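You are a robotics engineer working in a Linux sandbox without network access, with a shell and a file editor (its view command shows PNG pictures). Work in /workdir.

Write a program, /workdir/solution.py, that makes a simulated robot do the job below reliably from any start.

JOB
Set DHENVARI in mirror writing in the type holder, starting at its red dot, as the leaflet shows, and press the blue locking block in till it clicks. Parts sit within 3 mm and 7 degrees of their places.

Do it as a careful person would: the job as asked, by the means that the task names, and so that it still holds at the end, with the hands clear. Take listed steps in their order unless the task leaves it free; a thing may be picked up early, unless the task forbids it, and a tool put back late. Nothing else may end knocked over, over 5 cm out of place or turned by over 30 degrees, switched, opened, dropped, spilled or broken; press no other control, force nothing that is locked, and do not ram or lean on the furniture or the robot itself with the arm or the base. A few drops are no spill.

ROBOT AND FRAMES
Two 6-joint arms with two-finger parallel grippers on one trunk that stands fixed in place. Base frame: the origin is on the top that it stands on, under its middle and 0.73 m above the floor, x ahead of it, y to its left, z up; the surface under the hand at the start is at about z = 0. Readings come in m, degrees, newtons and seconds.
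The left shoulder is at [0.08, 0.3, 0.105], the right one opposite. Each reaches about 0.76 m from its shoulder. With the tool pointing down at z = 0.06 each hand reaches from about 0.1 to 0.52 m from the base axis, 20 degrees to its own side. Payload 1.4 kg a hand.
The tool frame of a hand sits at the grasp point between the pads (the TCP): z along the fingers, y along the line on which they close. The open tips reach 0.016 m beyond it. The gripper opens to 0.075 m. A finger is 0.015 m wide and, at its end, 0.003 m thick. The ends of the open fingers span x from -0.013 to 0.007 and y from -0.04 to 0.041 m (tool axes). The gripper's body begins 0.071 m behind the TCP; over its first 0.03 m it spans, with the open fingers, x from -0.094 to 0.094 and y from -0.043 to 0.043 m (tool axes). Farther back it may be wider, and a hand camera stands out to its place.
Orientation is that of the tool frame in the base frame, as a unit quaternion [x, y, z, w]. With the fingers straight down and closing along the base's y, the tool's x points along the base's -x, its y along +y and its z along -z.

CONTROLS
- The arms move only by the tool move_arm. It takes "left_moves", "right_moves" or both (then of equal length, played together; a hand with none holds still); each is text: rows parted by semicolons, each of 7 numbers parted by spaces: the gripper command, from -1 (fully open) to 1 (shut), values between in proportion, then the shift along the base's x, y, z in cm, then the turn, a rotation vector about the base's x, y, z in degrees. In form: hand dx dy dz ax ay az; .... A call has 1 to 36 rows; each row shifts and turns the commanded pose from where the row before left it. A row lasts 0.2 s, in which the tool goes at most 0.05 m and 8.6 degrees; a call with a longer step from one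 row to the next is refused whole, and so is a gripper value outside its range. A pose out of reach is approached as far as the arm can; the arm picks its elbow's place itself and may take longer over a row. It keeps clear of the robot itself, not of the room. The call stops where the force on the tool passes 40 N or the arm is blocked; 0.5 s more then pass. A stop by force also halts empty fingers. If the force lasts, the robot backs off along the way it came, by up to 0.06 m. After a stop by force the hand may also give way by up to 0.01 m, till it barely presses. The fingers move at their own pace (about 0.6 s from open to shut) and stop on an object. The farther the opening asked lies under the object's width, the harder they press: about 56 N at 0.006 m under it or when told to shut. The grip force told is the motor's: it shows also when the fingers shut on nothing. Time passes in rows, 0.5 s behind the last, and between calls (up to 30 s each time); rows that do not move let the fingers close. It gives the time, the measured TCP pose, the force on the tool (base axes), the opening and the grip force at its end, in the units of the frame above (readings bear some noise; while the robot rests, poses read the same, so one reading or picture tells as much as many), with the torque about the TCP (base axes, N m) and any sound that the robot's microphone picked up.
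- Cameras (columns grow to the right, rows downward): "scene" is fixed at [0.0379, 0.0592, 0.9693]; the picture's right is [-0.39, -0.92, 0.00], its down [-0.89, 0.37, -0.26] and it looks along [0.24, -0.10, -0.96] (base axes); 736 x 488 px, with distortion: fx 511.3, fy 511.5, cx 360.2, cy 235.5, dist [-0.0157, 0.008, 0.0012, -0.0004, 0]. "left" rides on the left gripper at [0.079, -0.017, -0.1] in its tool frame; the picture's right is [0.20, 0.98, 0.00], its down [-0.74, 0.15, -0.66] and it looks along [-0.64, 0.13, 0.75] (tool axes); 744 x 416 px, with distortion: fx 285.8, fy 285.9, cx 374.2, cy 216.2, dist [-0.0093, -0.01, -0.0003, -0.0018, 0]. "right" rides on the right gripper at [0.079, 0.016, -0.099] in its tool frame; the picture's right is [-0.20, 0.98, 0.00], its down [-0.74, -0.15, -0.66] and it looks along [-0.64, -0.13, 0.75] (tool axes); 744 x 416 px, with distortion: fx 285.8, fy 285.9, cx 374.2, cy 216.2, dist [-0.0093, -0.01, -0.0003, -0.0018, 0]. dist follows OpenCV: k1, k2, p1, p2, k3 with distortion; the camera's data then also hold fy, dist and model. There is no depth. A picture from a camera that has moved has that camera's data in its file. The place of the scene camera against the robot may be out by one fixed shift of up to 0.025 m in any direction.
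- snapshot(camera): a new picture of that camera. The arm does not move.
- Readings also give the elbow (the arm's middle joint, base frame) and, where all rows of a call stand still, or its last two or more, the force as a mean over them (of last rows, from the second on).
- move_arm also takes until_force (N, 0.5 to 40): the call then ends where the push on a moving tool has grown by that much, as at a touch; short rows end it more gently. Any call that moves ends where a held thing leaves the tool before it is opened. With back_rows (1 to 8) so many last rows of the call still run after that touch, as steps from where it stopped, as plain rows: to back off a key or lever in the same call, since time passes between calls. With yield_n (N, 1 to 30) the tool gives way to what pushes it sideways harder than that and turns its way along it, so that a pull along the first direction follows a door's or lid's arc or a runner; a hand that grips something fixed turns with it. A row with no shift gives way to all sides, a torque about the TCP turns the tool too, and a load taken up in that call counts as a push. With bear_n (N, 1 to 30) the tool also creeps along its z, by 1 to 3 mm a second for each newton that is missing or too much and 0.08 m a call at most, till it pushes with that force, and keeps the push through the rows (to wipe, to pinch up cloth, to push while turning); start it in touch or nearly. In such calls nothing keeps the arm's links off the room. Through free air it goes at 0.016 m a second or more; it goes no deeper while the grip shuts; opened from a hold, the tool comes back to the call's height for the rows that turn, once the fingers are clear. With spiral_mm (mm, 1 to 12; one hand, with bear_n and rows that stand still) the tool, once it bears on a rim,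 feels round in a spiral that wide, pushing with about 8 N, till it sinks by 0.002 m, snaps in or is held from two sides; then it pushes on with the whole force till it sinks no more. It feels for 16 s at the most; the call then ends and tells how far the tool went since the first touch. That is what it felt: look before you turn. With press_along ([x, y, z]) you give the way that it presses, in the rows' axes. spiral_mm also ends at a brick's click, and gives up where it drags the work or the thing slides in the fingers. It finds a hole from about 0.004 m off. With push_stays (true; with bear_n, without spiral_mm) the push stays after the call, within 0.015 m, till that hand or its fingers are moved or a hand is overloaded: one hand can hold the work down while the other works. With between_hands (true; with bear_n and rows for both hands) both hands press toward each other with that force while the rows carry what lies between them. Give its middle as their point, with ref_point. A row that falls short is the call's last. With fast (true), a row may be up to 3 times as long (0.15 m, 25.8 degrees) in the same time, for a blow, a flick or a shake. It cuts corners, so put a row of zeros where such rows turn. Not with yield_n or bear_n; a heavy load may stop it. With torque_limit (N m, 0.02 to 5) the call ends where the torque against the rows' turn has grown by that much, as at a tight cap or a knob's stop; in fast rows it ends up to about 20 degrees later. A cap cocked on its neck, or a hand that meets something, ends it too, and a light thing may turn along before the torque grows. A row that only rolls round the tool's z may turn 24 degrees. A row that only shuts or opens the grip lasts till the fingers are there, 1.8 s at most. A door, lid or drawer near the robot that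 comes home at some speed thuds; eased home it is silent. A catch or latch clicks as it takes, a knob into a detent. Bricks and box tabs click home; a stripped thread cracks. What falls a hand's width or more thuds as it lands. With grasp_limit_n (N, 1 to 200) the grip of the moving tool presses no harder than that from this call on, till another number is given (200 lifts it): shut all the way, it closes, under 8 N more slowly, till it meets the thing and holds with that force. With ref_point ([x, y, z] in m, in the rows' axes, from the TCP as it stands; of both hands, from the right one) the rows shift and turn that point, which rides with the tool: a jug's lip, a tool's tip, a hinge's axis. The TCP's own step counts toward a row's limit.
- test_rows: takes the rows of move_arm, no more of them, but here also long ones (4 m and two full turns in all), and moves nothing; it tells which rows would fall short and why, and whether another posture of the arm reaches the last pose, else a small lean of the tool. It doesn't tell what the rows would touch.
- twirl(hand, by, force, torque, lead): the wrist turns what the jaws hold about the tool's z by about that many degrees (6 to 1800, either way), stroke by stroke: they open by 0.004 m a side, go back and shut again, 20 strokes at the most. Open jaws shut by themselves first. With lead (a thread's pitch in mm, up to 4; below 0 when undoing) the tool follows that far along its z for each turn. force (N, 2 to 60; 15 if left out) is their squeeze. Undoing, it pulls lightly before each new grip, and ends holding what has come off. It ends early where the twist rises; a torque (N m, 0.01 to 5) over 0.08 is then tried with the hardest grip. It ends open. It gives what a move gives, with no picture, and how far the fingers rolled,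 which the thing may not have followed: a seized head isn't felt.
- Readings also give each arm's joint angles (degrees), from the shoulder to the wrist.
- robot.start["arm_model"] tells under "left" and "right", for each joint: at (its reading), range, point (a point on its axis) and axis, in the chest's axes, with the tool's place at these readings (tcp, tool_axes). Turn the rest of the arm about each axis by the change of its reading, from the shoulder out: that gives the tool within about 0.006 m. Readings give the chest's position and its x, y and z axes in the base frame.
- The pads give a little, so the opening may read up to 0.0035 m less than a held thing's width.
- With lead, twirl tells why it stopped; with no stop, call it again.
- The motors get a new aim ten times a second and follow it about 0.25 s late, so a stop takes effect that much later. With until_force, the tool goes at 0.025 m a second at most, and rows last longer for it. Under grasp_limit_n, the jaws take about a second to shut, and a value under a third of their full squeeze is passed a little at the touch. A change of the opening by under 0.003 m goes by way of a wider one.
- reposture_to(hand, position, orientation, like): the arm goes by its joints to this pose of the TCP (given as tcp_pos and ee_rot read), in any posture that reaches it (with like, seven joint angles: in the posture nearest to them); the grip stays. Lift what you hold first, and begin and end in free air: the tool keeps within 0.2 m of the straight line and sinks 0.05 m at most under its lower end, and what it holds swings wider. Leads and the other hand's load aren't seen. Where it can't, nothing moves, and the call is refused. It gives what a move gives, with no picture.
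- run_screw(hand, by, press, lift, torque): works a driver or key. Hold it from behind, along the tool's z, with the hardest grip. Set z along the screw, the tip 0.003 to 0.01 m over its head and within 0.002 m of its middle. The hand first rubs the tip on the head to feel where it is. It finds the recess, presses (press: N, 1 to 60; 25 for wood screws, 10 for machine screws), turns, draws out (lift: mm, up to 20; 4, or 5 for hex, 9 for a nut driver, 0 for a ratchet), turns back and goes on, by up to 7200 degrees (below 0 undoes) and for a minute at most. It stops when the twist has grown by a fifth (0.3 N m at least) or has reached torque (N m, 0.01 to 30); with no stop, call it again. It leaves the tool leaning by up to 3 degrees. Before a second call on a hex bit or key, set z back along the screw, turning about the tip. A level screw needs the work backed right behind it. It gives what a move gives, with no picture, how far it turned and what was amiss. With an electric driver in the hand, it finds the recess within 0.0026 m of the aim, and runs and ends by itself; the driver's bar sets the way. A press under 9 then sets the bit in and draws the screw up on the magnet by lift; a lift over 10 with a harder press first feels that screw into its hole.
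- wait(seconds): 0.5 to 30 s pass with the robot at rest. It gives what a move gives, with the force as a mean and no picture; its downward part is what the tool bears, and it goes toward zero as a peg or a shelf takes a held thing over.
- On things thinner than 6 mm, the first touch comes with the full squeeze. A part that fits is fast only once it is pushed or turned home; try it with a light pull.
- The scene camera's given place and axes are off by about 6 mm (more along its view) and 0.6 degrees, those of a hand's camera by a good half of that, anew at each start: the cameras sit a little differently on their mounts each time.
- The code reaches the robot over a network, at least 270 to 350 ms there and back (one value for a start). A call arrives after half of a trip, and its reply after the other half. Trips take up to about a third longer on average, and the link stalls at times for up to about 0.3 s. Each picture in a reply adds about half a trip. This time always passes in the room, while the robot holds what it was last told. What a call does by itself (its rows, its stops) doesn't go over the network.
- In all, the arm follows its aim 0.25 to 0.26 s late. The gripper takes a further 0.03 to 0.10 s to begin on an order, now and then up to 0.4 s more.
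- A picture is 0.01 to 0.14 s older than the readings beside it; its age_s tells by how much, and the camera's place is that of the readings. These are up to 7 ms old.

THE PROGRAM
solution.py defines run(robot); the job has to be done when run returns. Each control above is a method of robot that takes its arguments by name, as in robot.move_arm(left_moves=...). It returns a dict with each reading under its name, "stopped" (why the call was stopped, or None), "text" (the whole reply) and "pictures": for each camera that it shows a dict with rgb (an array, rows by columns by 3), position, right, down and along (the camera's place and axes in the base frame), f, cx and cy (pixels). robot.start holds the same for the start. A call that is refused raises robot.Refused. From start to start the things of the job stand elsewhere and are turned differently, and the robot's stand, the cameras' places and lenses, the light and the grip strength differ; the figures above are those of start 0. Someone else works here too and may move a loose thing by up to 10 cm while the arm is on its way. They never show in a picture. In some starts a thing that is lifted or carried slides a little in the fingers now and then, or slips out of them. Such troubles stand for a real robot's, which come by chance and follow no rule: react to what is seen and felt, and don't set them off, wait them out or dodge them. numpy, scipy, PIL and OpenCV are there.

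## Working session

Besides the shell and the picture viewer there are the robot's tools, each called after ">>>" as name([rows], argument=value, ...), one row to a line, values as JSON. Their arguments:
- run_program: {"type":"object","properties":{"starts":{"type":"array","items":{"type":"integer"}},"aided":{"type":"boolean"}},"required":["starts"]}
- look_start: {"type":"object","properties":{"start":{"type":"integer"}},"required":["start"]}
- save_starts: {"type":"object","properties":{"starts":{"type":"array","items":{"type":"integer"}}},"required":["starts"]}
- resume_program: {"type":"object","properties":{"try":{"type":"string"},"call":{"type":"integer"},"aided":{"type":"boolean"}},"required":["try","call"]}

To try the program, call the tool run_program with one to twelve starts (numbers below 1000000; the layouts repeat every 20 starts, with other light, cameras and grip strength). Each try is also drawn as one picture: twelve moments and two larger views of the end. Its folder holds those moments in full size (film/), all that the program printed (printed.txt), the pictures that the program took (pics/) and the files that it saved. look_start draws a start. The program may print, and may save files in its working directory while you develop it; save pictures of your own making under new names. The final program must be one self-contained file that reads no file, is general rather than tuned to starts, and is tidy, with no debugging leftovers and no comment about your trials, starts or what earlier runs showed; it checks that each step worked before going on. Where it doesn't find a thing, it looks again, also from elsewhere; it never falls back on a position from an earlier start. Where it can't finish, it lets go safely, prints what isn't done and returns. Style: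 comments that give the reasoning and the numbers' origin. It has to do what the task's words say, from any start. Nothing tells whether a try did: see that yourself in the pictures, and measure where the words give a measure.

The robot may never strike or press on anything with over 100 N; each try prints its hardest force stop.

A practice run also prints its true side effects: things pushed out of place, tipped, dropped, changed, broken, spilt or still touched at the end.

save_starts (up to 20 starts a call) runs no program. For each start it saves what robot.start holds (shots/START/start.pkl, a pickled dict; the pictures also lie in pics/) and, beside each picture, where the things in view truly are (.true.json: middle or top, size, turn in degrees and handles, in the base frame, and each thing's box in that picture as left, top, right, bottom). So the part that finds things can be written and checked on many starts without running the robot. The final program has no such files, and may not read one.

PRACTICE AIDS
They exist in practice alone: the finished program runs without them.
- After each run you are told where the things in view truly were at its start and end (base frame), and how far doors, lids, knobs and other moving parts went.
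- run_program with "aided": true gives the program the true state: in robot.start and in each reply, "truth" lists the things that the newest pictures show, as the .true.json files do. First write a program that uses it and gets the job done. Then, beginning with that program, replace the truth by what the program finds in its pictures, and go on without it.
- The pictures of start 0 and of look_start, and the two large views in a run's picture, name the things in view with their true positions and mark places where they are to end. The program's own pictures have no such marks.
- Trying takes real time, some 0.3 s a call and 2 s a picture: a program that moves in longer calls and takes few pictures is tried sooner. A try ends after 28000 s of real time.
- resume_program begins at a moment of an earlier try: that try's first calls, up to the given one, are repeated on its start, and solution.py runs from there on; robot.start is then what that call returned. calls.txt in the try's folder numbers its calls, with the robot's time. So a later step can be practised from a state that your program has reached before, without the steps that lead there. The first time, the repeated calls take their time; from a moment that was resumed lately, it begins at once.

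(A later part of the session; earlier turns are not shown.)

```bash
cd /workdir; cat src/h_job.py
```

```text
# ------------------------------------------------------------------------------- the job
WORD = "DHENVARI"
ORDER = [SLUGS[letter] for letter in WORD] + [BLOCK]
PAD_GIVE = 1 * MM    # by how much the opening reads less than the width of what is held (to 0.25 mm)
HARDEST_PRESS = 32   # N; the catch takes at 10 to 25, and the robot stops itself at 40


def place_of(kind):
    """The pose in which a part belongs: packed against the ones before it, from the red dot on."""
    taken = sum(other.size[0] for other in ORDER[:ORDER.index(kind)])
    return Pose((0, -SLOT_HALF[1] + taken + kind.size[0] / 2, SLOT_FLOOR + kind.size[2] / 2), TYPE_AXES)


def in_place(part, distance=2.2 * MM):
    """Whether a part sits so near to its place and within 5 degrees (the job allows 3 mm and 7)."""
    place = place_of(part.kind)
    misses = [(part.pose * Pose(R=rot_z(turn * np.pi))).minus(place) for turn in range(1 + part.kind.symmetric)]
    return any(norm(miss[:3]) < distance and norm(miss[3:]) < 5 * DEG for miss in misses)


def with_axes_swapped(part, first, second):
    """The pose of a box in the same place whose two sides of nearly equal length were mixed up."""
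    R = part.pose.R.copy()
    R[:, [first, second]] = R[:, [second, first]] * (1, -1)
    R = R if R[2, 2] > -0.5 else R @ FACE_DOWN
    return Pose(part.pose.p + (half_height(part.kind, R) - half_height(part.kind, part.pose.R)) * UP, R)


class Typesetter(Bench):
    def __init__(self, robot):
        super().__init__(robot)
        self.grasp = None      # the grasp last tried
        self.failed = []       # styles of the grasps that came to nothing
        self.chores = [self.find_kit, self.calibrate_arms, self.search]   # to be done before the next part

    def approach(self, part, grasp):
        """Brings the open fingers round a part, checking in pictures that it is still there."""
        arm = grasp.arm

        def tool_for_part(**options):
            part.distance = np.inf   # only a picture that shows the fingers too is good enough now
            if part not in self.look(arm, **options)[1]:
                self.confirm(part)
                raise Setback("it does not show where it was")
            tool = part.pose * grasp.held.pose.inverse()
            if norm(tool.minus(grasp.tool) * (1, 1, 1, 0.04, 0.04, 0.04)) > 10 * MM:
                raise Setback("it has been moved")
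            return tool

        self.go(arm, hovering(grasp.tool), grasp.jaws + 10 * MM)
        tool = tool_for_part()
        if self.room(part).clearance(tool, grasp.jaws) < -2 * MM:
            raise Setback("something is in the fingers' way")
        arm.jaws = grasp.jaws
        arm.move((hovering(tool), 1), (tool.shifted(20 * MM * UP), 2), settle=1)
        arm.move((tool, 4), settle=0.8)
        for tries_left in (2, 1, 0):
            miss = tool_for_part(hanging_free=False, discover=False).minus(arm.pose())[:3]
            log("grasp miss", miss / MM)
            # Sideways the soft arm centres itself as the jaws shut; too deep is worse than too high.
            beside = np.abs((miss * (1, 1, 0)) @ tool.R[:, :2]) / (1.5 * MM, 3 * MM)
            propped = arm.pose().p[2] - arm.aimed_pose().p[2] > 7 * MM   # more than friction can explain
            if propped or not tries_left or (beside.max() < 1 and -2 * MM < miss[2] < 1.2 * MM):
                break
            arm.move((arm.aimed_pose().shifted(0.8 * miss), 1), settle=0.8)
        # A part that is hard to get at is moved by whatever hold there is, but not set with it.
        if norm(miss) > (4 * MM if grasp.goal is None else 7.5 * MM):
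            raise Setback("the fingers do not get round it")
        if propped:
            arm.move((arm.pose(), 2))

    def take(self, part, grasp):
        """Grips a part, and checks by the opening that it is held as planned."""
        arm, self.grasp = grasp.arm, grasp
        part.pose = grasp.tool * grasp.held.pose   # for a symmetric part, the way round that was planned
        self.approach(part, grasp)
        held = arm.pose().inverse() * part.pose
        widths = [arm.set_jaws(0) + PAD_GIVE]
        # The block's sides differ by as little as 1 mm, which takes a few grips to be sure of.
        while part.kind is BLOCK and len(widths) < 4 and 0.3 * MM < abs(np.mean(widths) - grasp.width) < 4 * MM:
            arm.set_jaws(grasp.jaws)
            widths.append(arm.set_jaws(0) + PAD_GIVE)
        width = np.mean(widths)
        log("gripped", part.kind.name, grasp.width, width, np.array(widths) / MM)
        axis = np.argmin(np.abs(part.kind.size - width))
        if abs(part.kind.size[axis] - width) > (2.5 if part.kind.name == "?" else 1.5) * MM:
            self.forget(part)
            raise Setback("the fingers did not shut on it")
        if axis != grasp.axis:
            part.pose, part.sure = with_axes_swapped(part, axis, grasp.axis), part.kind.name not in SLUGS
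            raise Setback("it lies otherwise than it looked")
        # The pads have turned it square and pushed it to their middle.
        closing = held.R[:, axis]
        arm.held = Part(part.kind, Pose(held.p * (1, 0, 1), levelling(closing, (0, np.sign(closing[1]), 0)) @ held.R))
        self.parts.remove(part)

    def let_go(self, arm, part):
        """Opens the jaws on a part that is to rest so, and rises; tells whether a picture bears that out."""
        arm.held, part.sure = None, part.kind.name != "?"
        self.parts.append(part)
        arm.set_jaws(self.grasp.width + 14 * MM)
        arm.play(arm.rising() or [arm.aim])
        return part in self.look(arm)[1] or self.confirm(part)

    def put_down(self, goal):
        """Puts the held part on a free spot."""
        arm, spot = self.grasp.arm, goal[0]
        self.go(arm, hovering(put_pose(arm.held, *goal), arm.held))
        self.look(arm)
        tool = put_pose(arm.held, *goal)
        taken = any(norm((part.pose.p - spot)[:2]) < 35 * MM for part in self.parts)
        if taken or self.room().clearance(tool, self.grasp.jaws) < -2.5 * MM:
            raise Setback("the place to put it down is not free")
        arm.move((hovering(tool, arm.held), 1), (tool.shifted(8 * MM * UP), 3), (tool.shifted(-2 * MM * UP), 2),
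                 settle=0.6)
        # Let go, it drops onto the face that is nearest to level.
        kind, pose = arm.held.kind, arm.pose() * arm.held.pose
        up = max((sign * axis for axis in pose.R.T for sign in (-1, 1)), key=lambda axis: axis[2])
        R = levelling(up, UP) @ pose.R
        self.let_go(arm, Part(kind, Pose((*pose.p[:2], spot[2] + half_height(kind, R)), R)))

    def seat(self):
        """Sets the held part into the slot, which is only 1.4 mm wider, and brings it home."""
        arm, kind, lean = self.grasp.arm, self.grasp.held.kind, self.grasp.lean
        place = place_of(kind)

        def tool(x, y, z, across=0.0, along=0.0):
            return seating_pose(arm.held, place.p, lean * x, y, z, lean * across, along)

        def foot():
            """How many mm the part's foot is from its place."""
            down = -kind.size[2] / 2 * UP
            log("    foot", kind.name, ((arm.pose() * arm.held.pose).apply(down) - place.apply(down)) / MM * (lean, 1, 1), rotvec((arm.pose() * arm.held.pose).R @ TYPE_AXES.T) / DEG)
            return ((arm.pose() * arm.held.pose).apply(down) - place.apply(down)) / MM

        gap = 4 if kind is BLOCK else 6
        self.go(arm, hovering(tool(-2, gap, 0, 6), arm.held))
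        self.look(arm)
        arm.move((hovering(tool(-2, gap, 0, 6), arm.held), 1), (tool(-2, gap, 17, 6), 3), settle=1)
        self.look(arm, discover=False)
        self.chores, arm.clicked = [self.check_row], False
        foot()  # log
        if kind is BLOCK:
            # It has under 2 mm to spare, so it goes down along the last slug, pushing the row tight.
            arm.move((tool(-2, gap, 14, 6), 2), (tool(-2, -8, 13, 6), 4), settle=0.3)
            gap = -5
        # Leaning by 6 degrees, its low edge dips 2 mm into the slot while the high one lands on the rim.
        # The low edge then finds the far wall, and the high one drops in. The joints are soft, so
        # aiming 10 mm beyond a wall presses with a few newtons.
        for reach in (10, 14):
            arm.move((tool(-2, gap, 2, 6), 5))
            foot()  # log
            arm.move((tool(reach, gap, -2, 6), 6), settle=0.3)
            foot()  # log
            arm.move((tool(6, gap, -8, 3), 3), (tool(0, gap, -8, 0), 3))
            if foot()[2] < 5.5:   # on the rim it would read 7 to 10
                break
            arm.move((tool(-2, gap, 15, 6), 4))
        else:
            raise Setback("it did not go into the slot")
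        if kind is BLOCK:
            self.press_home(arm, tool)
        else:
            # The foot leads, so that it pushes the slugs before it low down and tips none over.
            arm.move((tool(0, gap, 1, 0, 3), 2), (tool(0, -12, 0, 0, 3), 7), settle=0.3)
            arm.move((tool(0, foot()[1] - 4, 0, 0, 1.5), 2))
        foot()  # log
        part = Part(kind, place)
        shown = self.let_go(arm, part)
        log("set", kind.name, shown, part.pose.minus(place) / np.r_[[MM] * 3, [DEG] * 3])
        if not (arm.clicked if kind is BLOCK else shown and in_place(part)):
            raise Setback("it has not come to sit in its place")
        self.row.append(kind.name)
        self.chores = [self.check_row] if kind is BLOCK else []

    @staticmethod
    def press_home(arm, tool):
        """Aims ever deeper, about 0.8 N a millimetre at most, until the catch is heard."""
        depth = 8
        while not arm.clicked and arm.force < HARDEST_PRESS and depth < 80:
            depth += min(HARDEST_PRESS + 2 - arm.force, 8)
            arm.move((tool(0, -2, -depth), 3))
        # A light pull would undo the catch again, so the hand keeps bearing down until it is open.
        arm.move((arm.pose().shifted(-5 * MM * UP), 4))
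        if not arm.clicked:
            raise Setback("it did not click")

    def check_row(self):
        """Looks at the row from two sides, and cuts it back to before a part that neither bears out."""
        doubted = list(self.row)
        for azimuth in (130, 230, 180):
            if doubted:
                middle = np.mean([place_of(kind).p for kind in ORDER if kind.name in doubted], axis=0)
                for kind in ORDER[:len(self.row)]:
                    self.parts = [part for part in self.parts if part.kind is not kind] + [Part(kind, place_of(kind))]
                seen = self.look_from(middle, azimuth * DEG, 65 * DEG)[1]
                # The block has only its outline to be measured by, but its catch tells its place.
                good = [part.kind.name for part in seen if part.kind.name in doubted
                        and in_place(part, (4.5 if part.kind is BLOCK else 3) * MM)]
                doubted = [name for name in doubted if name not in good]
        log("CHECK", self.row, doubted)
        for name in self.row[::-1] if doubted else []:
            self.forget(self.part(name))
            self.row.pop()
            if name == doubted[0]:
                break

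    def find(self, kind):
        """The part of this kind, or else a slug that has not been read yet, or None."""
        def candidate():
            unread = [part for part in self.parts if part.kind.name == "?" and kind is not BLOCK]
            return self.part(kind.name) or min(unread, key=lambda part: part.sure, default=None)

        for _ in range(3):
            self.search(candidate)
            if candidate():
                return candidate()
            self.unseen[:] = 1
        return None

    def free_hand(self):
        """After a setback: lets go of a doubtful grip, notes a lost part, or puts aside what is still held."""
        arm = self.grasp.arm
        if arm.held and arm.lost_hold():
            self.forget(Part(arm.held.kind, arm.pose()))
            arm.held = None
        if arm.held:
            self.grasp.held = arm.held
            goal = plan_aside(self.room(), self.grasp, arm.pose().p)
            if goal is None:
                raise Setback("there is no place to put it down")
            self.put_down(goal)
        elif arm.jaws == 0:
            arm.set_jaws(self.grasp.jaws)

    def step(self, part, kind):
        """Does the next thing toward setting a part, which is of this kind or yet unread."""
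        if not part.sure:
            self.examine(part)
            return
        if part.kind is kind and kind is not BLOCK and in_place(part):
            self.row.append(kind.name)
            return
        place = place_of(kind).p
        in_the_way = [other for other in self.parts if other is not part and other.kind.name not in self.row
                      and (np.abs(other.pose.p - place) < (0.035, 0.04, 1)).all()]
        part = max(in_the_way, key=lambda other: other.pose.p[1], default=part)
        room, target = self.room(part), place if part.kind is kind else None
        grasp = None if in_the_way else plan_move(self.arms, room, part, target, self.failed)
        grasp = grasp or plan_rescue(self.arms, room, part, self.failed)
        if grasp is None:
            self.forget(part)
            raise Setback("there is no way to get hold of it")
        log("PLAN", part.kind.name, grasp.arm.hand, grasp.axis, grasp.tilt / DEG, grasp.jaws, grasp.span, grasp.lean, grasp.goal and (grasp.goal[0] / MM, round(grasp.goal[1] / DEG), round(grasp.goal[2] / DEG)))
        self.failed.append(grasp.style())
        self.take(part, grasp)
        if grasp.goal:
            self.put_down(grasp.goal)
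        else:
            self.seat()
        self.failed.pop()

    def work(self):
        """Takes one step after another; what goes wrong is looked at afresh and tried another way."""
        setbacks = 0
        for _ in range(90):   # a smooth job takes 15 to 30 steps
            kind = ORDER[min(len(self.row), len(ORDER) - 1)]
            try:
                if self.grasp:
                    self.free_hand()
                if self.chores:
                    self.chores[0]()
                    self.chores.pop(0)
                    continue
                part = len(self.row) < len(ORDER) and setbacks < 20 and self.find(kind)
                if not part:
                    return
                self.step(part, kind)
            except Setback as setback:
                setbacks += 1
                log("SETBACK", kind.name, setback)
                print(f"{kind.name}: {setback}")

    def withdraw(self):
        """Puts down whatever is still held, and takes both hands clear."""
        if self.grasp:
            with contextlib.suppress(Setback):
                self.free_hand()
        for arm in self.busy:
            with contextlib.suppress(Setback):
                self.park(arm)


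def run(robot):
    setter = Typesetter(robot)
    try:
        setter.work()
    finally:
        setter.withdraw()
    missing = [kind.name for kind in ORDER[len(setter.row):]]
    if missing or setter.chores:
        print("Not done:", "still to be set are " + ", ".join(missing) if missing else "the last check")
    else:
        print(f"{WORD} is set, and the block has clicked in.")
```

>>> run_program(starts=[0,2,3,4,6,7,10,11,12,16,17,19], aided=true)

```text
start 0: the program ran to its end; ended at 724 s after 302 calls; force stops 0; side effects: none; picture: runs/009_start0/film.png
truly, at the start (base frame, m): letter d slug middle [0.362, 0.147, 0.024], turned 37.0 degrees; letter h slug middle [0.418, 0.313, 0.024], turned 100.0 degrees; letter e slug middle [0.194, 0.063, 0.01], turned 145.0 degrees; letter n slug middle [0.349, -0.223, 0.024], turned -136.0 degrees; letter v slug middle [0.227, 0.14, 0.024], turned -51.0 degrees; letter a slug middle [0.425, 0.227, 0.024], turned -21.0 degrees; letter r slug middle [0.384, -0.281, 0.024], turned -158.0 degrees; letter i slug middle [0.199, -0.129, 0.012], turned -27.0 degrees; locking block middle [0.329, -0.153, 0.023], turned 34.0 degrees; letter o slug middle [0.368, -0.19, 0.024], turned -90.0 degrees; letter s slug middle [0.288, -0.145, 0.024], turned -96.0 degrees; blue t-shirt middle [0.605, -0.392, 0.044]; orange polishing cloth middle [0.566, 0.451, 0.021]; type kit board middle [0.343, 0.005, 0.018], turned -90.0 degrees; type holder middle [0.348, 0.005, 0.023], turned -90.0 degrees; leaflet middle [0.609, -0.046, 0.133], turned -84.0 degrees
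truly, at the end (base frame, m): letter d slug middle [0.303, -0.053, 0.036], turned -90.0 degrees; letter h slug middle [0.303, -0.038, 0.036], turned -90.0 degrees; letter e slug middle [0.303, -0.024, 0.036], turned -90.0 degrees; letter n slug middle [0.303, -0.01, 0.036], turned -90.0 degrees; letter v slug middle [0.303, 0.005, 0.036], turned -90.0 degrees; letter a slug middle [0.303, 0.02, 0.036], turned -90.0 degrees; letter r slug middle [0.303, 0.035, 0.036], turned -90.0 degrees; letter i slug middle [0.303, 0.045, 0.036], turned -90.0 degrees; locking block middle [0.303, 0.06, 0.035], turned 90.0 degrees; orange polishing cloth middle [0.566, 0.451, 0.021]; letter o slug middle [0.368, -0.19, 0.024], turned -90.0 degrees; letter s slug middle [0.288, -0.145, 0.024], turned -96.0 degrees; blue t-shirt middle [0.605, -0.392, 0.044]
V: it has not come to sit in its place
DHENVARI is set, and the block has clicked in.

start 2: the program ran to its end; ended at 1230 s after 504 calls; force stops 0; side effects: none; picture: runs/009_start2/film.png
truly, at the start (base frame, m): letter d slug middle [0.187, 0.341, 0.007], turned -15.0 degrees; letter h slug middle [0.379, 0.422, 0.024], turned -56.0 degrees; letter e slug middle [0.226, 0.201, 0.024], turned 92.0 degrees; letter n slug middle [0.258, -0.082, 0.024], turned 97.0 degrees; letter v slug middle [0.411, -0.169, 0.024], turned -7.0 degrees; letter a slug middle [0.244, 0.289, 0.024], turned 177.0 degrees; letter r slug middle [0.19, -0.173, 0.012], turned -12.0 degrees; letter i slug middle [0.224, -0.004, 0.024], turned -59.0 degrees; locking block middle [0.439, -0.033, 0.023], turned -86.0 degrees; type kit board middle [0.343, 0.105, 0.018], turned -90.0 degrees; blue t-shirt middle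 [0.605, -0.292, 0.044]; type holder middle [0.348, 0.105, 0.023], turned -90.0 degrees; letter o slug middle [0.368, -0.09, 0.024], turned -90.0 degrees; leaflet middle [0.622, 0.18, 0.133], turned -89.0 degrees; letter s slug middle [0.288, -0.045, 0.024], turned -96.0 degrees; orange polishing cloth middle [0.566, 0.551, 0.021]
truly, at the end (base frame, m): letter d slug middle [0.303, 0.047, 0.036], turned -90.0 degrees; letter h slug middle [0.304, 0.061, 0.036], turned 90.0 degrees; letter e slug middle [0.304, 0.075, 0.036], turned -90.0 degrees; letter n slug middle [0.304, 0.089, 0.036], turned 90.0 degrees; letter v slug middle [0.303, 0.104, 0.036], turned -90.0 degrees; letter a slug middle [0.304, 0.119, 0.036], turned -90.0 degrees; letter r slug middle [0.304, 0.134, 0.036], turned -90.0 degrees; letter i slug middle [0.304, 0.145, 0.036], turned 90.0 degrees; locking block middle [0.304, 0.159, 0.035], turned 90.0 degrees; orange polishing cloth middle [0.566, 0.551, 0.021]; type holder middle [0.349, 0.104, 0.023], turned -90.0 degrees; type kit board middle [0.343, 0.105, 0.018], turned -90.0 degrees; blue t-shirt middle [0.605, -0.292, 0.044]; letter o slug middle [0.368, -0.09, 0.024], turned -90.0 degrees; letter s slug middle [0.288, -0.045, 0.024], turned -96.0 degrees; leaflet middle [0.622, 0.18, 0.133], turned -89.0 degrees
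D: the left arm was stopped: stopped in row 9 (left hand): the held thing left the tool; the commanded pose is now the measured one
D: the left arm has no free way
V: the right arm was stopped: stopped in row 9 (right hand): the held thing left the tool; the commanded pose is now the measured one
V: what was taken for a part does not show from other sides
block: it did not go into the slot
block: it did not click
block: it did not go into the slot
DHENVARI is set, and the block has clicked in.

start 3: the program ran to its end; ended at 1104 s after 391 calls; force stops 0; side effects: none; picture: runs/009_start3/film.png
truly, at the start (base frame, m): letter d slug middle [0.2, 0.144, 0.012], turned -49.0 degrees; letter h slug middle [0.424, 0.299, 0.024], turned 156.0 degrees; letter e slug middle [0.428, 0.254, 0.024], turned -108.0 degrees; letter n slug middle [0.192, 0.199, 0.012], turned 11.0 degrees; letter v slug middle [0.251, -0.065, 0.024], turned -102.0 degrees; letter a slug middle [0.399, 0.43, 0.024], turned -35.0 degrees; letter r slug middle [0.257, -0.229, 0.024], turned 67.0 degrees; letter i slug middle [0.408, -0.053, 0.024], turned -178.0 degrees; locking block middle [0.181, -0.091, 0.01], turned -81.0 degrees; type kit board middle [0.343, 0.105, 0.018], turned -90.0 degrees; blue t-shirt middle [0.605, -0.292, 0.044]; type holder middle [0.348, 0.105, 0.023], turned -90.0 degrees; letter o slug middle [0.368, -0.09, 0.024], turned -90.0 degrees; letter s slug middle [0.288, -0.045, 0.024], turned -96.0 degrees; leaflet middle [0.609, 0.082, 0.133], turned -91.0 degrees; orange polishing cloth middle [0.566, 0.551, 0.021]
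truly, at the end (base frame, m): letter d slug middle [0.303, 0.047, 0.036], turned -90.0 degrees; letter h slug middle [0.303, 0.062, 0.036], turned 90.0 degrees; letter e slug middle [0.303, 0.076, 0.036], turned -90.0 degrees; letter n slug middle [0.303, 0.09, 0.036], turned -90.0 degrees; letter v slug middle [0.303, 0.105, 0.036], turned -90.0 degrees; letter a slug middle [0.303, 0.12, 0.036], turned -90.0 degrees; letter r slug middle [0.303, 0.135, 0.036], turned -90.0 degrees; letter i slug middle [0.303, 0.145, 0.036], turned 91.0 degrees; locking block middle [0.303, 0.16, 0.035], turned -90.0 degrees; orange polishing cloth middle [0.566, 0.551, 0.021]; type holder middle [0.348, 0.105, 0.023], turned -90.0 degrees; blue t-shirt middle [0.605, -0.292, 0.044]; type kit board middle [0.343, 0.105, 0.018], turned -90.0 degrees; letter o slug middle [0.368, -0.09, 0.024], turned -90.0 degrees; letter s slug middle [0.288, -0.045, 0.024], turned -96.0 degrees
R: it does not show where it was
block: it does not show where it was
block: it does not show where it was
block: it does not show where it was
block: it does not show where it was
block: it does not show where it was
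block: it does not show where it was
block: it does not show where it was
block: it does not show where it was
block: it does not show where it was
block: it does not show where it was
block: it does not show where it was
DHENVARI is set, and the block has clicked in.

start 4: the program ran to its end; ended at 656 s after 275 calls; force stops 0; side effects: none; picture: runs/009_start4/film.png
truly, at the start (base frame, m): letter d slug middle [0.221, 0.225, 0.024], turned 18.0 degrees; letter h slug middle [0.286, 0.223, 0.024], turned -90.0 degrees; letter e slug middle [0.458, -0.031, 0.024], turned -176.0 degrees; letter n slug middle [0.332, 0.28, 0.024], turned -20.0 degrees; letter v slug middle [0.26, -0.248, 0.024], turned 75.0 degrees; letter a slug middle [0.378, 0.324, 0.024], turned -46.0 degrees; letter r slug middle [0.419, -0.19, 0.024], turned 164.0 degrees; letter i slug middle [0.227, 0.052, 0.024], turned -70.0 degrees; locking block middle [0.417, -0.081, 0.023], turned -138.0 degrees; blue t-shirt middle [0.605, -0.292, 0.044]; type kit board middle [0.343, 0.105, 0.018], turned -90.0 degrees; letter o slug middle [0.368, -0.09, 0.024], turned -90.0 degrees; type holder middle [0.348, 0.105, 0.023], turned -90.0 degrees; letter s slug middle [0.288, -0.045, 0.024], turned -96.0 degrees; orange polishing cloth middle [0.566, 0.551, 0.021]; leaflet middle [0.6, 0.04, 0.133], turned -88.0 degrees
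truly, at the end (base frame, m): letter d slug middle [0.303, 0.048, 0.036], turned -90.0 degrees; letter h slug middle [0.303, 0.062, 0.036], turned 90.0 degrees; letter e slug middle [0.303, 0.076, 0.036], turned -90.0 degrees; letter n slug middle [0.303, 0.09, 0.036], turned -90.0 degrees; letter v slug middle [0.303, 0.105, 0.036], turned -90.0 degrees; letter a slug middle [0.303, 0.12, 0.036], turned -90.0 degrees; letter r slug middle [0.303, 0.135, 0.036], turned -90.0 degrees; letter i slug middle [0.303, 0.146, 0.036], turned -90.0 degrees; locking block middle [0.303, 0.16, 0.035], turned -90.0 degrees; orange polishing cloth middle [0.566, 0.551, 0.021]; type holder middle [0.348, 0.105, 0.023], turned -90.0 degrees; type kit board middle [0.343, 0.105, 0.018], turned -90.0 degrees; blue t-shirt middle [0.605, -0.292, 0.044]; letter o slug middle [0.368, -0.09, 0.024], turned -90.0 degrees; letter s slug middle [0.288, -0.045, 0.024], turned -96.0 degrees
DHENVARI is set, and the block has clicked in.

start 6: the program ran to its end; ended at 1102 s after 426 calls; force stops 0; side effects: none; picture: runs/009_start6/film.png
truly, at the start (base frame, m): letter d slug middle [0.217, 0.294, 0.024], turned 34.0 degrees; letter h slug middle [0.181, 0.103, 0.01], turned 66.0 degrees; letter e slug middle [0.382, 0.318, 0.024], turned -88.0 degrees; letter n slug middle [0.42, -0.145, 0.024], turned 39.0 degrees; letter v slug middle [0.19, 0.006, 0.012], turned 37.0 degrees; letter a slug middle [0.27, 0.22, 0.024], turned 24.0 degrees; letter r slug middle [0.255, -0.276, 0.024], turned -25.0 degrees; letter i slug middle [0.179, -0.059, 0.004], turned -21.0 degrees; locking block middle [0.415, -0.318, 0.023], turned -1.0 degrees; letter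 o slug middle [0.368, -0.19, 0.024], turned -90.0 degrees; blue t-shirt middle [0.605, -0.392, 0.044]; orange polishing cloth middle [0.566, 0.451, 0.021]; type kit board middle [0.343, 0.005, 0.018], turned -90.0 degrees; type holder middle [0.348, 0.005, 0.023], turned -90.0 degrees; leaflet middle [0.622, 0.03, 0.133], turned -86.0 degrees
truly, at the end (base frame, m): letter d slug middle [0.303, -0.053, 0.036], turned -90.0 degrees; letter h slug middle [0.303, -0.038, 0.036], turned -90.0 degrees; letter e slug middle [0.303, -0.024, 0.036], turned -90.0 degrees; letter n slug middle [0.303, -0.01, 0.036], turned 90.0 degrees; letter v slug middle [0.303, 0.005, 0.036], turned -90.0 degrees; letter a slug middle [0.303, 0.02, 0.036], turned -90.0 degrees; letter r slug middle [0.303, 0.035, 0.036], turned -90.0 degrees; letter i slug middle [0.303, 0.045, 0.036], turned 90.0 degrees; locking block middle [0.303, 0.06, 0.035], turned 90.0 degrees; letter o slug middle [0.368, -0.19, 0.024], turned -90.0 degrees; orange polishing cloth middle [0.566, 0.451, 0.021]; letter s slug middle [0.288, -0.145, 0.024], turned -96.0 degrees; blue t-shirt middle [0.605, -0.392, 0.044]
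E: it does not show where it was
DHENVARI is set, and the block has clicked in.

start 7: the program ran to its end; ended at 860 s after 376 calls; force stops 0; side effects: none; picture: runs/009_start7/film.png
truly, at the start (base frame, m): letter d slug middle [0.239, 0.027, 0.024], turned -103.0 degrees; letter h slug middle [0.273, 0.397, 0.024], turned -126.0 degrees; letter e slug middle [0.197, 0.153, 0.012], turned -155.0 degrees; letter n slug middle [0.418, -0.216, 0.024], turned -133.0 degrees; letter v slug middle [0.191, 0.061, 0.012], turned 3.0 degrees; letter a slug middle [0.45, 0.371, 0.024], turned 2.0 degrees; letter r slug middle [0.302, -0.22, 0.024], turned 51.0 degrees; letter i slug middle [0.405, 0.311, 0.024], turned -167.0 degrees; locking block middle [0.272, -0.086, 0.023], turned -117.0 degrees; type kit board middle [0.343, 0.105, 0.018], turned -90.0 degrees; blue t-shirt middle [0.605, -0.292, 0.044]; type holder middle [0.348, 0.105, 0.023], turned -90.0 degrees; letter o slug middle [0.368, -0.09, 0.024], turned -90.0 degrees; letter s slug middle [0.288, -0.045, 0.024], turned -96.0 degrees; orange polishing cloth middle [0.566, 0.551, 0.021]; leaflet middle [0.604, 0.033, 0.133], turned -89.0 degrees
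truly, at the end (base frame, m): letter d slug middle [0.303, 0.047, 0.036], turned -90.0 degrees; letter h slug middle [0.304, 0.062, 0.036], turned 90.0 degrees; letter e slug middle [0.303, 0.076, 0.036], turned -90.0 degrees; letter n slug middle [0.303, 0.09, 0.036], turned -90.0 degrees; letter v slug middle [0.303, 0.104, 0.036], turned -90.0 degrees; letter a slug middle [0.303, 0.119, 0.036], turned -90.0 degrees; letter r slug middle [0.303, 0.134, 0.036], turned -90.0 degrees; letter i slug middle [0.304, 0.145, 0.036], turned 90.0 degrees; locking block middle [0.304, 0.159, 0.035], turned 90.0 degrees; orange polishing cloth middle [0.566, 0.551, 0.021]; type holder middle [0.349, 0.104, 0.023], turned -90.0 degrees; type kit board middle [0.343, 0.105, 0.018], turned -90.0 degrees; blue t-shirt middle [0.605, -0.292, 0.044]; letter o slug middle [0.368, -0.09, 0.024], turned -90.0 degrees; letter s slug middle [0.288, -0.045, 0.024], turned -96.0 degrees
A: it has not come to sit in its place
A: it has not come to sit in its place
block: it did not go into the slot
block: it did not click
block: it did not go into the slot
DHENVARI is set, and the block has clicked in.

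start 10: the program ran to its end; ended at 756 s after 320 calls; force stops 0; side effects: none; picture: runs/009_start10/film.png
truly, at the start (base frame, m): letter d slug middle [0.226, 0.249, 0.024], turned -50.0 degrees; letter h slug middle [0.222, 0.168, 0.024], turned -53.0 degrees; letter e slug middle [0.357, -0.149, 0.024], turned 17.0 degrees; letter n slug middle [0.351, 0.179, 0.024], turned -64.0 degrees; letter v slug middle [0.322, -0.132, 0.024], turned -153.0 degrees; letter a slug middle [0.222, 0.213, 0.024], turned -158.0 degrees; letter r slug middle [0.185, -0.201, 0.007], turned -79.0 degrees; letter i slug middle [0.387, 0.319, 0.024], turned -158.0 degrees; locking block middle [0.34, -0.271, 0.023], turned 141.0 degrees; letter o slug middle [0.368, -0.19, 0.024], turned -90.0 degrees; letter s slug middle [0.288, -0.145, 0.024], turned -96.0 degrees; blue t-shirt middle [0.605, -0.392, 0.044]; orange polishing cloth middle [0.566, 0.451, 0.021]; leaflet middle [0.613, 0.091, 0.133], turned -93.0 degrees; type kit board middle [0.343, 0.005, 0.018], turned -90.0 degrees; type holder middle [0.348, 0.005, 0.023], turned -90.0 degrees
truly, at the end (base frame, m): letter d slug middle [0.303, -0.052, 0.036], turned -90.0 degrees; letter h slug middle [0.303, -0.038, 0.036], turned -90.0 degrees; letter e slug middle [0.303, -0.024, 0.036], turned -90.0 degrees; letter n slug middle [0.303, -0.01, 0.036], turned -90.0 degrees; letter v slug middle [0.303, 0.005, 0.036], turned -90.0 degrees; letter a slug middle [0.303, 0.02, 0.036], turned -90.0 degrees; letter r slug middle [0.303, 0.035, 0.036], turned -90.0 degrees; letter i slug middle [0.303, 0.045, 0.036], turned 90.0 degrees; locking block middle [0.303, 0.06, 0.035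], turned -90.0 degrees; orange polishing cloth middle [0.566, 0.451, 0.021]; letter o slug middle [0.368, -0.19, 0.024], turned -90.0 degrees; letter s slug middle [0.288, -0.145, 0.024], turned -96.0 degrees; blue t-shirt middle [0.605, -0.392, 0.044]
DHENVARI is set, and the block has clicked in.

start 11: the program ran to its end; ended at 629 s after 264 calls; force stops 0; side effects: none; picture: runs/009_start11/film.png
truly, at the start (base frame, m): letter d slug middle [0.236, -0.016, 0.024], turned -5.0 degrees; letter h slug middle [0.441, 0.293, 0.024], turned 2.0 degrees; letter e slug middle [0.22, 0.158, 0.024], turned -174.0 degrees; letter n slug middle [0.4, -0.254, 0.024], turned 160.0 degrees; letter v slug middle [0.224, -0.151, 0.024], turned -150.0 degrees; letter a slug middle [0.316, 0.313, 0.024], turned -152.0 degrees; letter r slug middle [0.443, -0.162, 0.024], turned 161.0 degrees; letter i slug middle [0.189, 0.096, 0.012], turned -95.0 degrees; locking block middle [0.243, -0.25, 0.023], turned -66.0 degrees; letter o slug middle [0.368, -0.19, 0.024], turned -90.0 degrees; letter s slug middle [0.288, -0.145, 0.024], turned -96.0 degrees; blue t-shirt middle [0.605, -0.392, 0.044]; orange polishing cloth middle [0.566, 0.451, 0.021]; leaflet middle [0.614, 0.09, 0.133], turned -85.0 degrees; type kit board middle [0.343, 0.005, 0.018], turned -90.0 degrees; type holder middle [0.348, 0.005, 0.023], turned -90.0 degrees
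truly, at the end (base frame, m): letter d slug middle [0.303, -0.052, 0.036], turned -90.0 degrees; letter h slug middle [0.303, -0.038, 0.036], turned -90.0 degrees; letter e slug middle [0.303, -0.024, 0.036], turned -90.0 degrees; letter n slug middle [0.303, -0.01, 0.036], turned -90.0 degrees; letter v slug middle [0.303, 0.005, 0.036], turned -90.0 degrees; letter a slug middle [0.303, 0.02, 0.036], turned -90.0 degrees; letter r slug middle [0.303, 0.035, 0.036], turned -90.0 degrees; letter i slug middle [0.303, 0.046, 0.036], turned -90.0 degrees; locking block middle [0.303, 0.06, 0.035], turned 90.0 degrees; orange polishing cloth middle [0.566, 0.451, 0.021]; letter o slug middle [0.368, -0.19, 0.024], turned -90.0 degrees; letter s slug middle [0.288, -0.145, 0.024], turned -96.0 degrees; blue t-shirt middle [0.605, -0.392, 0.044]
DHENVARI is set, and the block has clicked in.

start 12: the program ran to its end; ended at 723 s after 313 calls; force stops 0; side effects: none; picture: runs/009_start12/film.png
truly, at the start (base frame, m): letter d slug middle [0.404, -0.034, 0.024], turned 85.0 degrees; letter h slug middle [0.452, 0.364, 0.024], turned 137.0 degrees; letter e slug middle [0.25, 0.231, 0.024], turned -43.0 degrees; letter n slug middle [0.237, 0.124, 0.024], turned -155.0 degrees; letter v slug middle [0.339, -0.132, 0.024], turned -108.0 degrees; letter a slug middle [0.322, 0.317, 0.024], turned -86.0 degrees; letter r slug middle [0.192, 0.113, 0.012], turned 102.0 degrees; letter i slug middle [0.406, 0.319, 0.024], turned -91.0 degrees; locking block middle [0.449, -0.06, 0.023], turned 178.0 degrees; type kit board middle [0.343, 0.105, 0.018], turned -90.0 degrees; blue t-shirt middle [0.605, -0.292, 0.044]; letter o slug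 middle [0.368, -0.09, 0.024], turned -90.0 degrees; type holder middle [0.348, 0.105, 0.023], turned -90.0 degrees; letter s slug middle [0.288, -0.045, 0.024], turned -96.0 degrees; leaflet middle [0.59, 0.051, 0.133], turned -91.0 degrees; orange polishing cloth middle [0.566, 0.551, 0.021]
truly, at the end (base frame, m): letter d slug middle [0.303, 0.047, 0.036], turned -90.0 degrees; letter h slug middle [0.303, 0.062, 0.036], turned 90.0 degrees; letter e slug middle [0.303, 0.076, 0.036], turned -90.0 degrees; letter n slug middle [0.303, 0.09, 0.036], turned 90.0 degrees; letter v slug middle [0.303, 0.105, 0.036], turned -90.0 degrees; letter a slug middle [0.303, 0.12, 0.036], turned -90.0 degrees; letter r slug middle [0.303, 0.135, 0.036], turned -90.0 degrees; letter i slug middle [0.303, 0.145, 0.036], turned 90.0 degrees; locking block middle [0.303, 0.16, 0.035], turned -89.0 degrees; orange polishing cloth middle [0.566, 0.551, 0.021]; type holder middle [0.348, 0.105, 0.023], turned -90.0 degrees; type kit board middle [0.343, 0.105, 0.018], turned -90.0 degrees; blue t-shirt middle [0.605, -0.292, 0.044]; letter o slug middle [0.368, -0.09, 0.024], turned -90.0 degrees; letter s slug middle [0.288, -0.045, 0.024], turned -96.0 degrees
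H: it lies otherwise than it looked
H: it lies otherwise than it looked
N: it does not show where it was
DHENVARI is set, and the block has clicked in.

start 16: the program ran to its end; ended at 1416 s after 545 calls; force stops 0; side effects: none; picture: runs/009_start16/film.png
truly, at the start (base frame, m): letter d slug middle [0.217, 0.161, 0.024], turned -149.0 degrees; letter h slug middle [0.435, 0.396, 0.024], turned -25.0 degrees; letter e slug middle [0.174, 0.021, 0.006], turned 83.0 degrees; letter n slug middle [0.315, -0.177, 0.024], turned 103.0 degrees; letter v slug middle [0.444, -0.033, 0.024], turned -127.0 degrees; letter a slug middle [0.391, 0.413, 0.024], turned -13.0 degrees; letter r slug middle [0.246, -0.091, 0.024], turned -67.0 degrees; letter i slug middle [0.446, 0.216, 0.024], turned 176.0 degrees; locking block middle [0.196, -0.177, 0.01], turned -79.0 degrees; type kit board middle [0.343, 0.105, 0.018], turned -90.0 degrees; blue t-shirt middle [0.605, -0.292, 0.044]; type holder middle [0.348, 0.105, 0.023], turned -90.0 degrees; letter o slug middle [0.368, -0.09, 0.024], turned -90.0 degrees; letter s slug middle [0.288, -0.045, 0.024], turned -96.0 degrees; orange polishing cloth middle [0.566, 0.551, 0.021]; leaflet middle [0.601, 0.03, 0.133], turned -93.0 degrees
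truly, at the end (base frame, m): letter d slug middle [0.303, 0.047, 0.036], turned -90.0 degrees; letter h slug middle [0.303, 0.062, 0.036], turned -90.0 degrees; letter e slug middle [0.303, 0.076, 0.036], turned -90.0 degrees; letter n slug middle [0.303, 0.09, 0.036], turned 90.0 degrees; letter v slug middle [0.304, 0.104, 0.036], turned -90.0 degrees; letter a slug middle [0.304, 0.119, 0.036], turned -90.0 degrees; letter r slug middle [0.303, 0.134, 0.036], turned -90.0 degrees; letter i slug middle [0.303, 0.145, 0.036], turned 90.0 degrees; locking block middle [0.303, 0.159, 0.035], turned 91.0 degrees; orange polishing cloth middle [0.566, 0.551, 0.021]; type holder middle [0.348, 0.104, 0.023], turned -90.0 degrees; blue t-shirt middle [0.605, -0.292, 0.044]; type kit board middle [0.343, 0.105, 0.018], turned -90.0 degrees; letter o slug middle [0.368, -0.09, 0.024], turned -90.0 degrees; letter s slug middle [0.288, -0.045, 0.024], turned -96.0 degrees
H: the left arm was stopped: stopped in row 15 (left hand): the held thing left the tool; the commanded pose is now the measured one
block: it did not click
block: it did not go into the slot
block: it did not go into the slot
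block: the left arm was stopped: stopped in row 9 (left hand): the held thing left the tool; the commanded pose is now the measured one
DHENVARI is set, and the block has clicked in.

start 17: the program ran to its end; ended at 1231 s after 455 calls; force stops 0; side effects: none; picture: runs/009_start17/film.png
truly, at the start (base frame, m): letter d slug middle [0.348, 0.328, 0.024], turned -112.0 degrees; letter h slug middle [0.176, 0.119, 0.008], turned -130.0 degrees; letter e slug middle [0.191, 0.202, 0.006], turned -21.0 degrees; letter n slug middle [0.258, 0.151, 0.024], turned 158.0 degrees; letter v slug middle [0.255, -0.296, 0.024], turned 0.0 degrees; letter a slug middle [0.194, 0.048, 0.012], turned 114.0 degrees; letter r slug middle [0.388, -0.274, 0.024], turned 133.0 degrees; letter i slug middle [0.305, 0.208, 0.024], turned 158.0 degrees; locking block middle [0.285, -0.295, 0.023], turned 97.0 degrees; letter o slug middle [0.368, -0.19, 0.024], turned -90.0 degrees; letter s slug middle [0.288, -0.145, 0.024], turned -96.0 degrees; blue t-shirt middle [0.605, -0.392, 0.044]; orange polishing cloth middle [0.566, 0.451, 0.021]; type kit board middle [0.343, 0.005, 0.018], turned -90.0 degrees; type holder middle [0.348, 0.005, 0.023], turned -90.0 degrees; leaflet middle [0.605, -0.019, 0.133], turned -89.0 degrees
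truly, at the end (base frame, m): letter d slug middle [0.303, -0.052, 0.036], turned -90.0 degrees; letter h slug middle [0.303, -0.038, 0.036], turned -90.0 degrees; letter e slug middle [0.303, -0.024, 0.036], turned -90.0 degrees; letter n slug middle [0.303, -0.01, 0.036], turned 90.0 degrees; letter v slug middle [0.303, 0.005, 0.036], turned -90.0 degrees; letter a slug middle [0.303, 0.02, 0.036], turned -90.0 degrees; letter r slug middle [0.303, 0.035, 0.036], turned -90.0 degrees; letter i slug middle [0.303, 0.045, 0.036], turned 90.0 degrees; locking block middle [0.303, 0.06, 0.035], turned -91.0 degrees; letter o slug middle [0.368, -0.19, 0.024], turned -90.0 degrees; orange polishing cloth middle [0.566, 0.451, 0.021]; letter s slug middle [0.288, -0.145, 0.024], turned -96.0 degrees; blue t-shirt middle [0.605, -0.392, 0.044]
H: it has slipped out of the fingers
H: it does not show where it was
H: it does not show where it was
DHENVARI is set, and the block has clicked in.

start 19: the program ran to its end; ended at 666 s after 295 calls; force stops 0; side effects: none; picture: runs/009_start19/film.png
truly, at the start (base frame, m): letter d slug middle [0.311, 0.449, 0.024], turned 19.0 degrees; letter h slug middle [0.198, 0.144, 0.012], turned -15.0 degrees; letter e slug middle [0.447, 0.294, 0.024], turned 109.0 degrees; letter n slug middle [0.26, -0.184, 0.024], turned -96.0 degrees; letter v slug middle [0.311, 0.285, 0.024], turned -72.0 degrees; letter a slug middle [0.409, 0.402, 0.024], turned -111.0 degrees; letter r slug middle [0.366, 0.001, 0.024], turned 77.0 degrees; letter i slug middle [0.207, 0.108, 0.012], turned -4.0 degrees; locking block middle [0.338, -0.173, 0.023], turned -47.0 degrees; type kit board middle [0.343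, 0.155, 0.018], turned -90.0 degrees; type holder middle [0.348, 0.155, 0.023], turned -90.0 degrees; blue t-shirt middle [0.605, -0.242, 0.044]; leaflet middle [0.597, 0.113, 0.133], turned -91.0 degrees; letter o slug middle [0.368, -0.04, 0.024], turned -90.0 degrees; letter s slug middle [0.288, 0.005, 0.024], turned -96.0 degrees; orange polishing cloth middle [0.566, 0.601, 0.021]
truly, at the end (base frame, m): letter d slug middle [0.303, 0.097, 0.036], turned -90.0 degrees; letter h slug middle [0.303, 0.112, 0.036], turned -90.0 degrees; letter e slug middle [0.303, 0.126, 0.036], turned -90.0 degrees; letter n slug middle [0.303, 0.14, 0.036], turned -90.0 degrees; letter v slug middle [0.303, 0.155, 0.036], turned -90.0 degrees; letter a slug middle [0.303, 0.17, 0.036], turned -90.0 degrees; letter r slug middle [0.303, 0.185, 0.036], turned -90.0 degrees; letter i slug middle [0.303, 0.195, 0.036], turned -90.0 degrees; locking block middle [0.303, 0.21, 0.035], turned 90.0 degrees; type holder middle [0.348, 0.155, 0.023], turned -90.0 degrees; orange polishing cloth middle [0.566, 0.601, 0.021]; type kit board middle [0.343, 0.155, 0.018], turned -90.0 degrees; blue t-shirt middle [0.605, -0.242, 0.044]
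block: what was taken for a part does not show from other sides
DHENVARI is set, and the block has clicked in.
```

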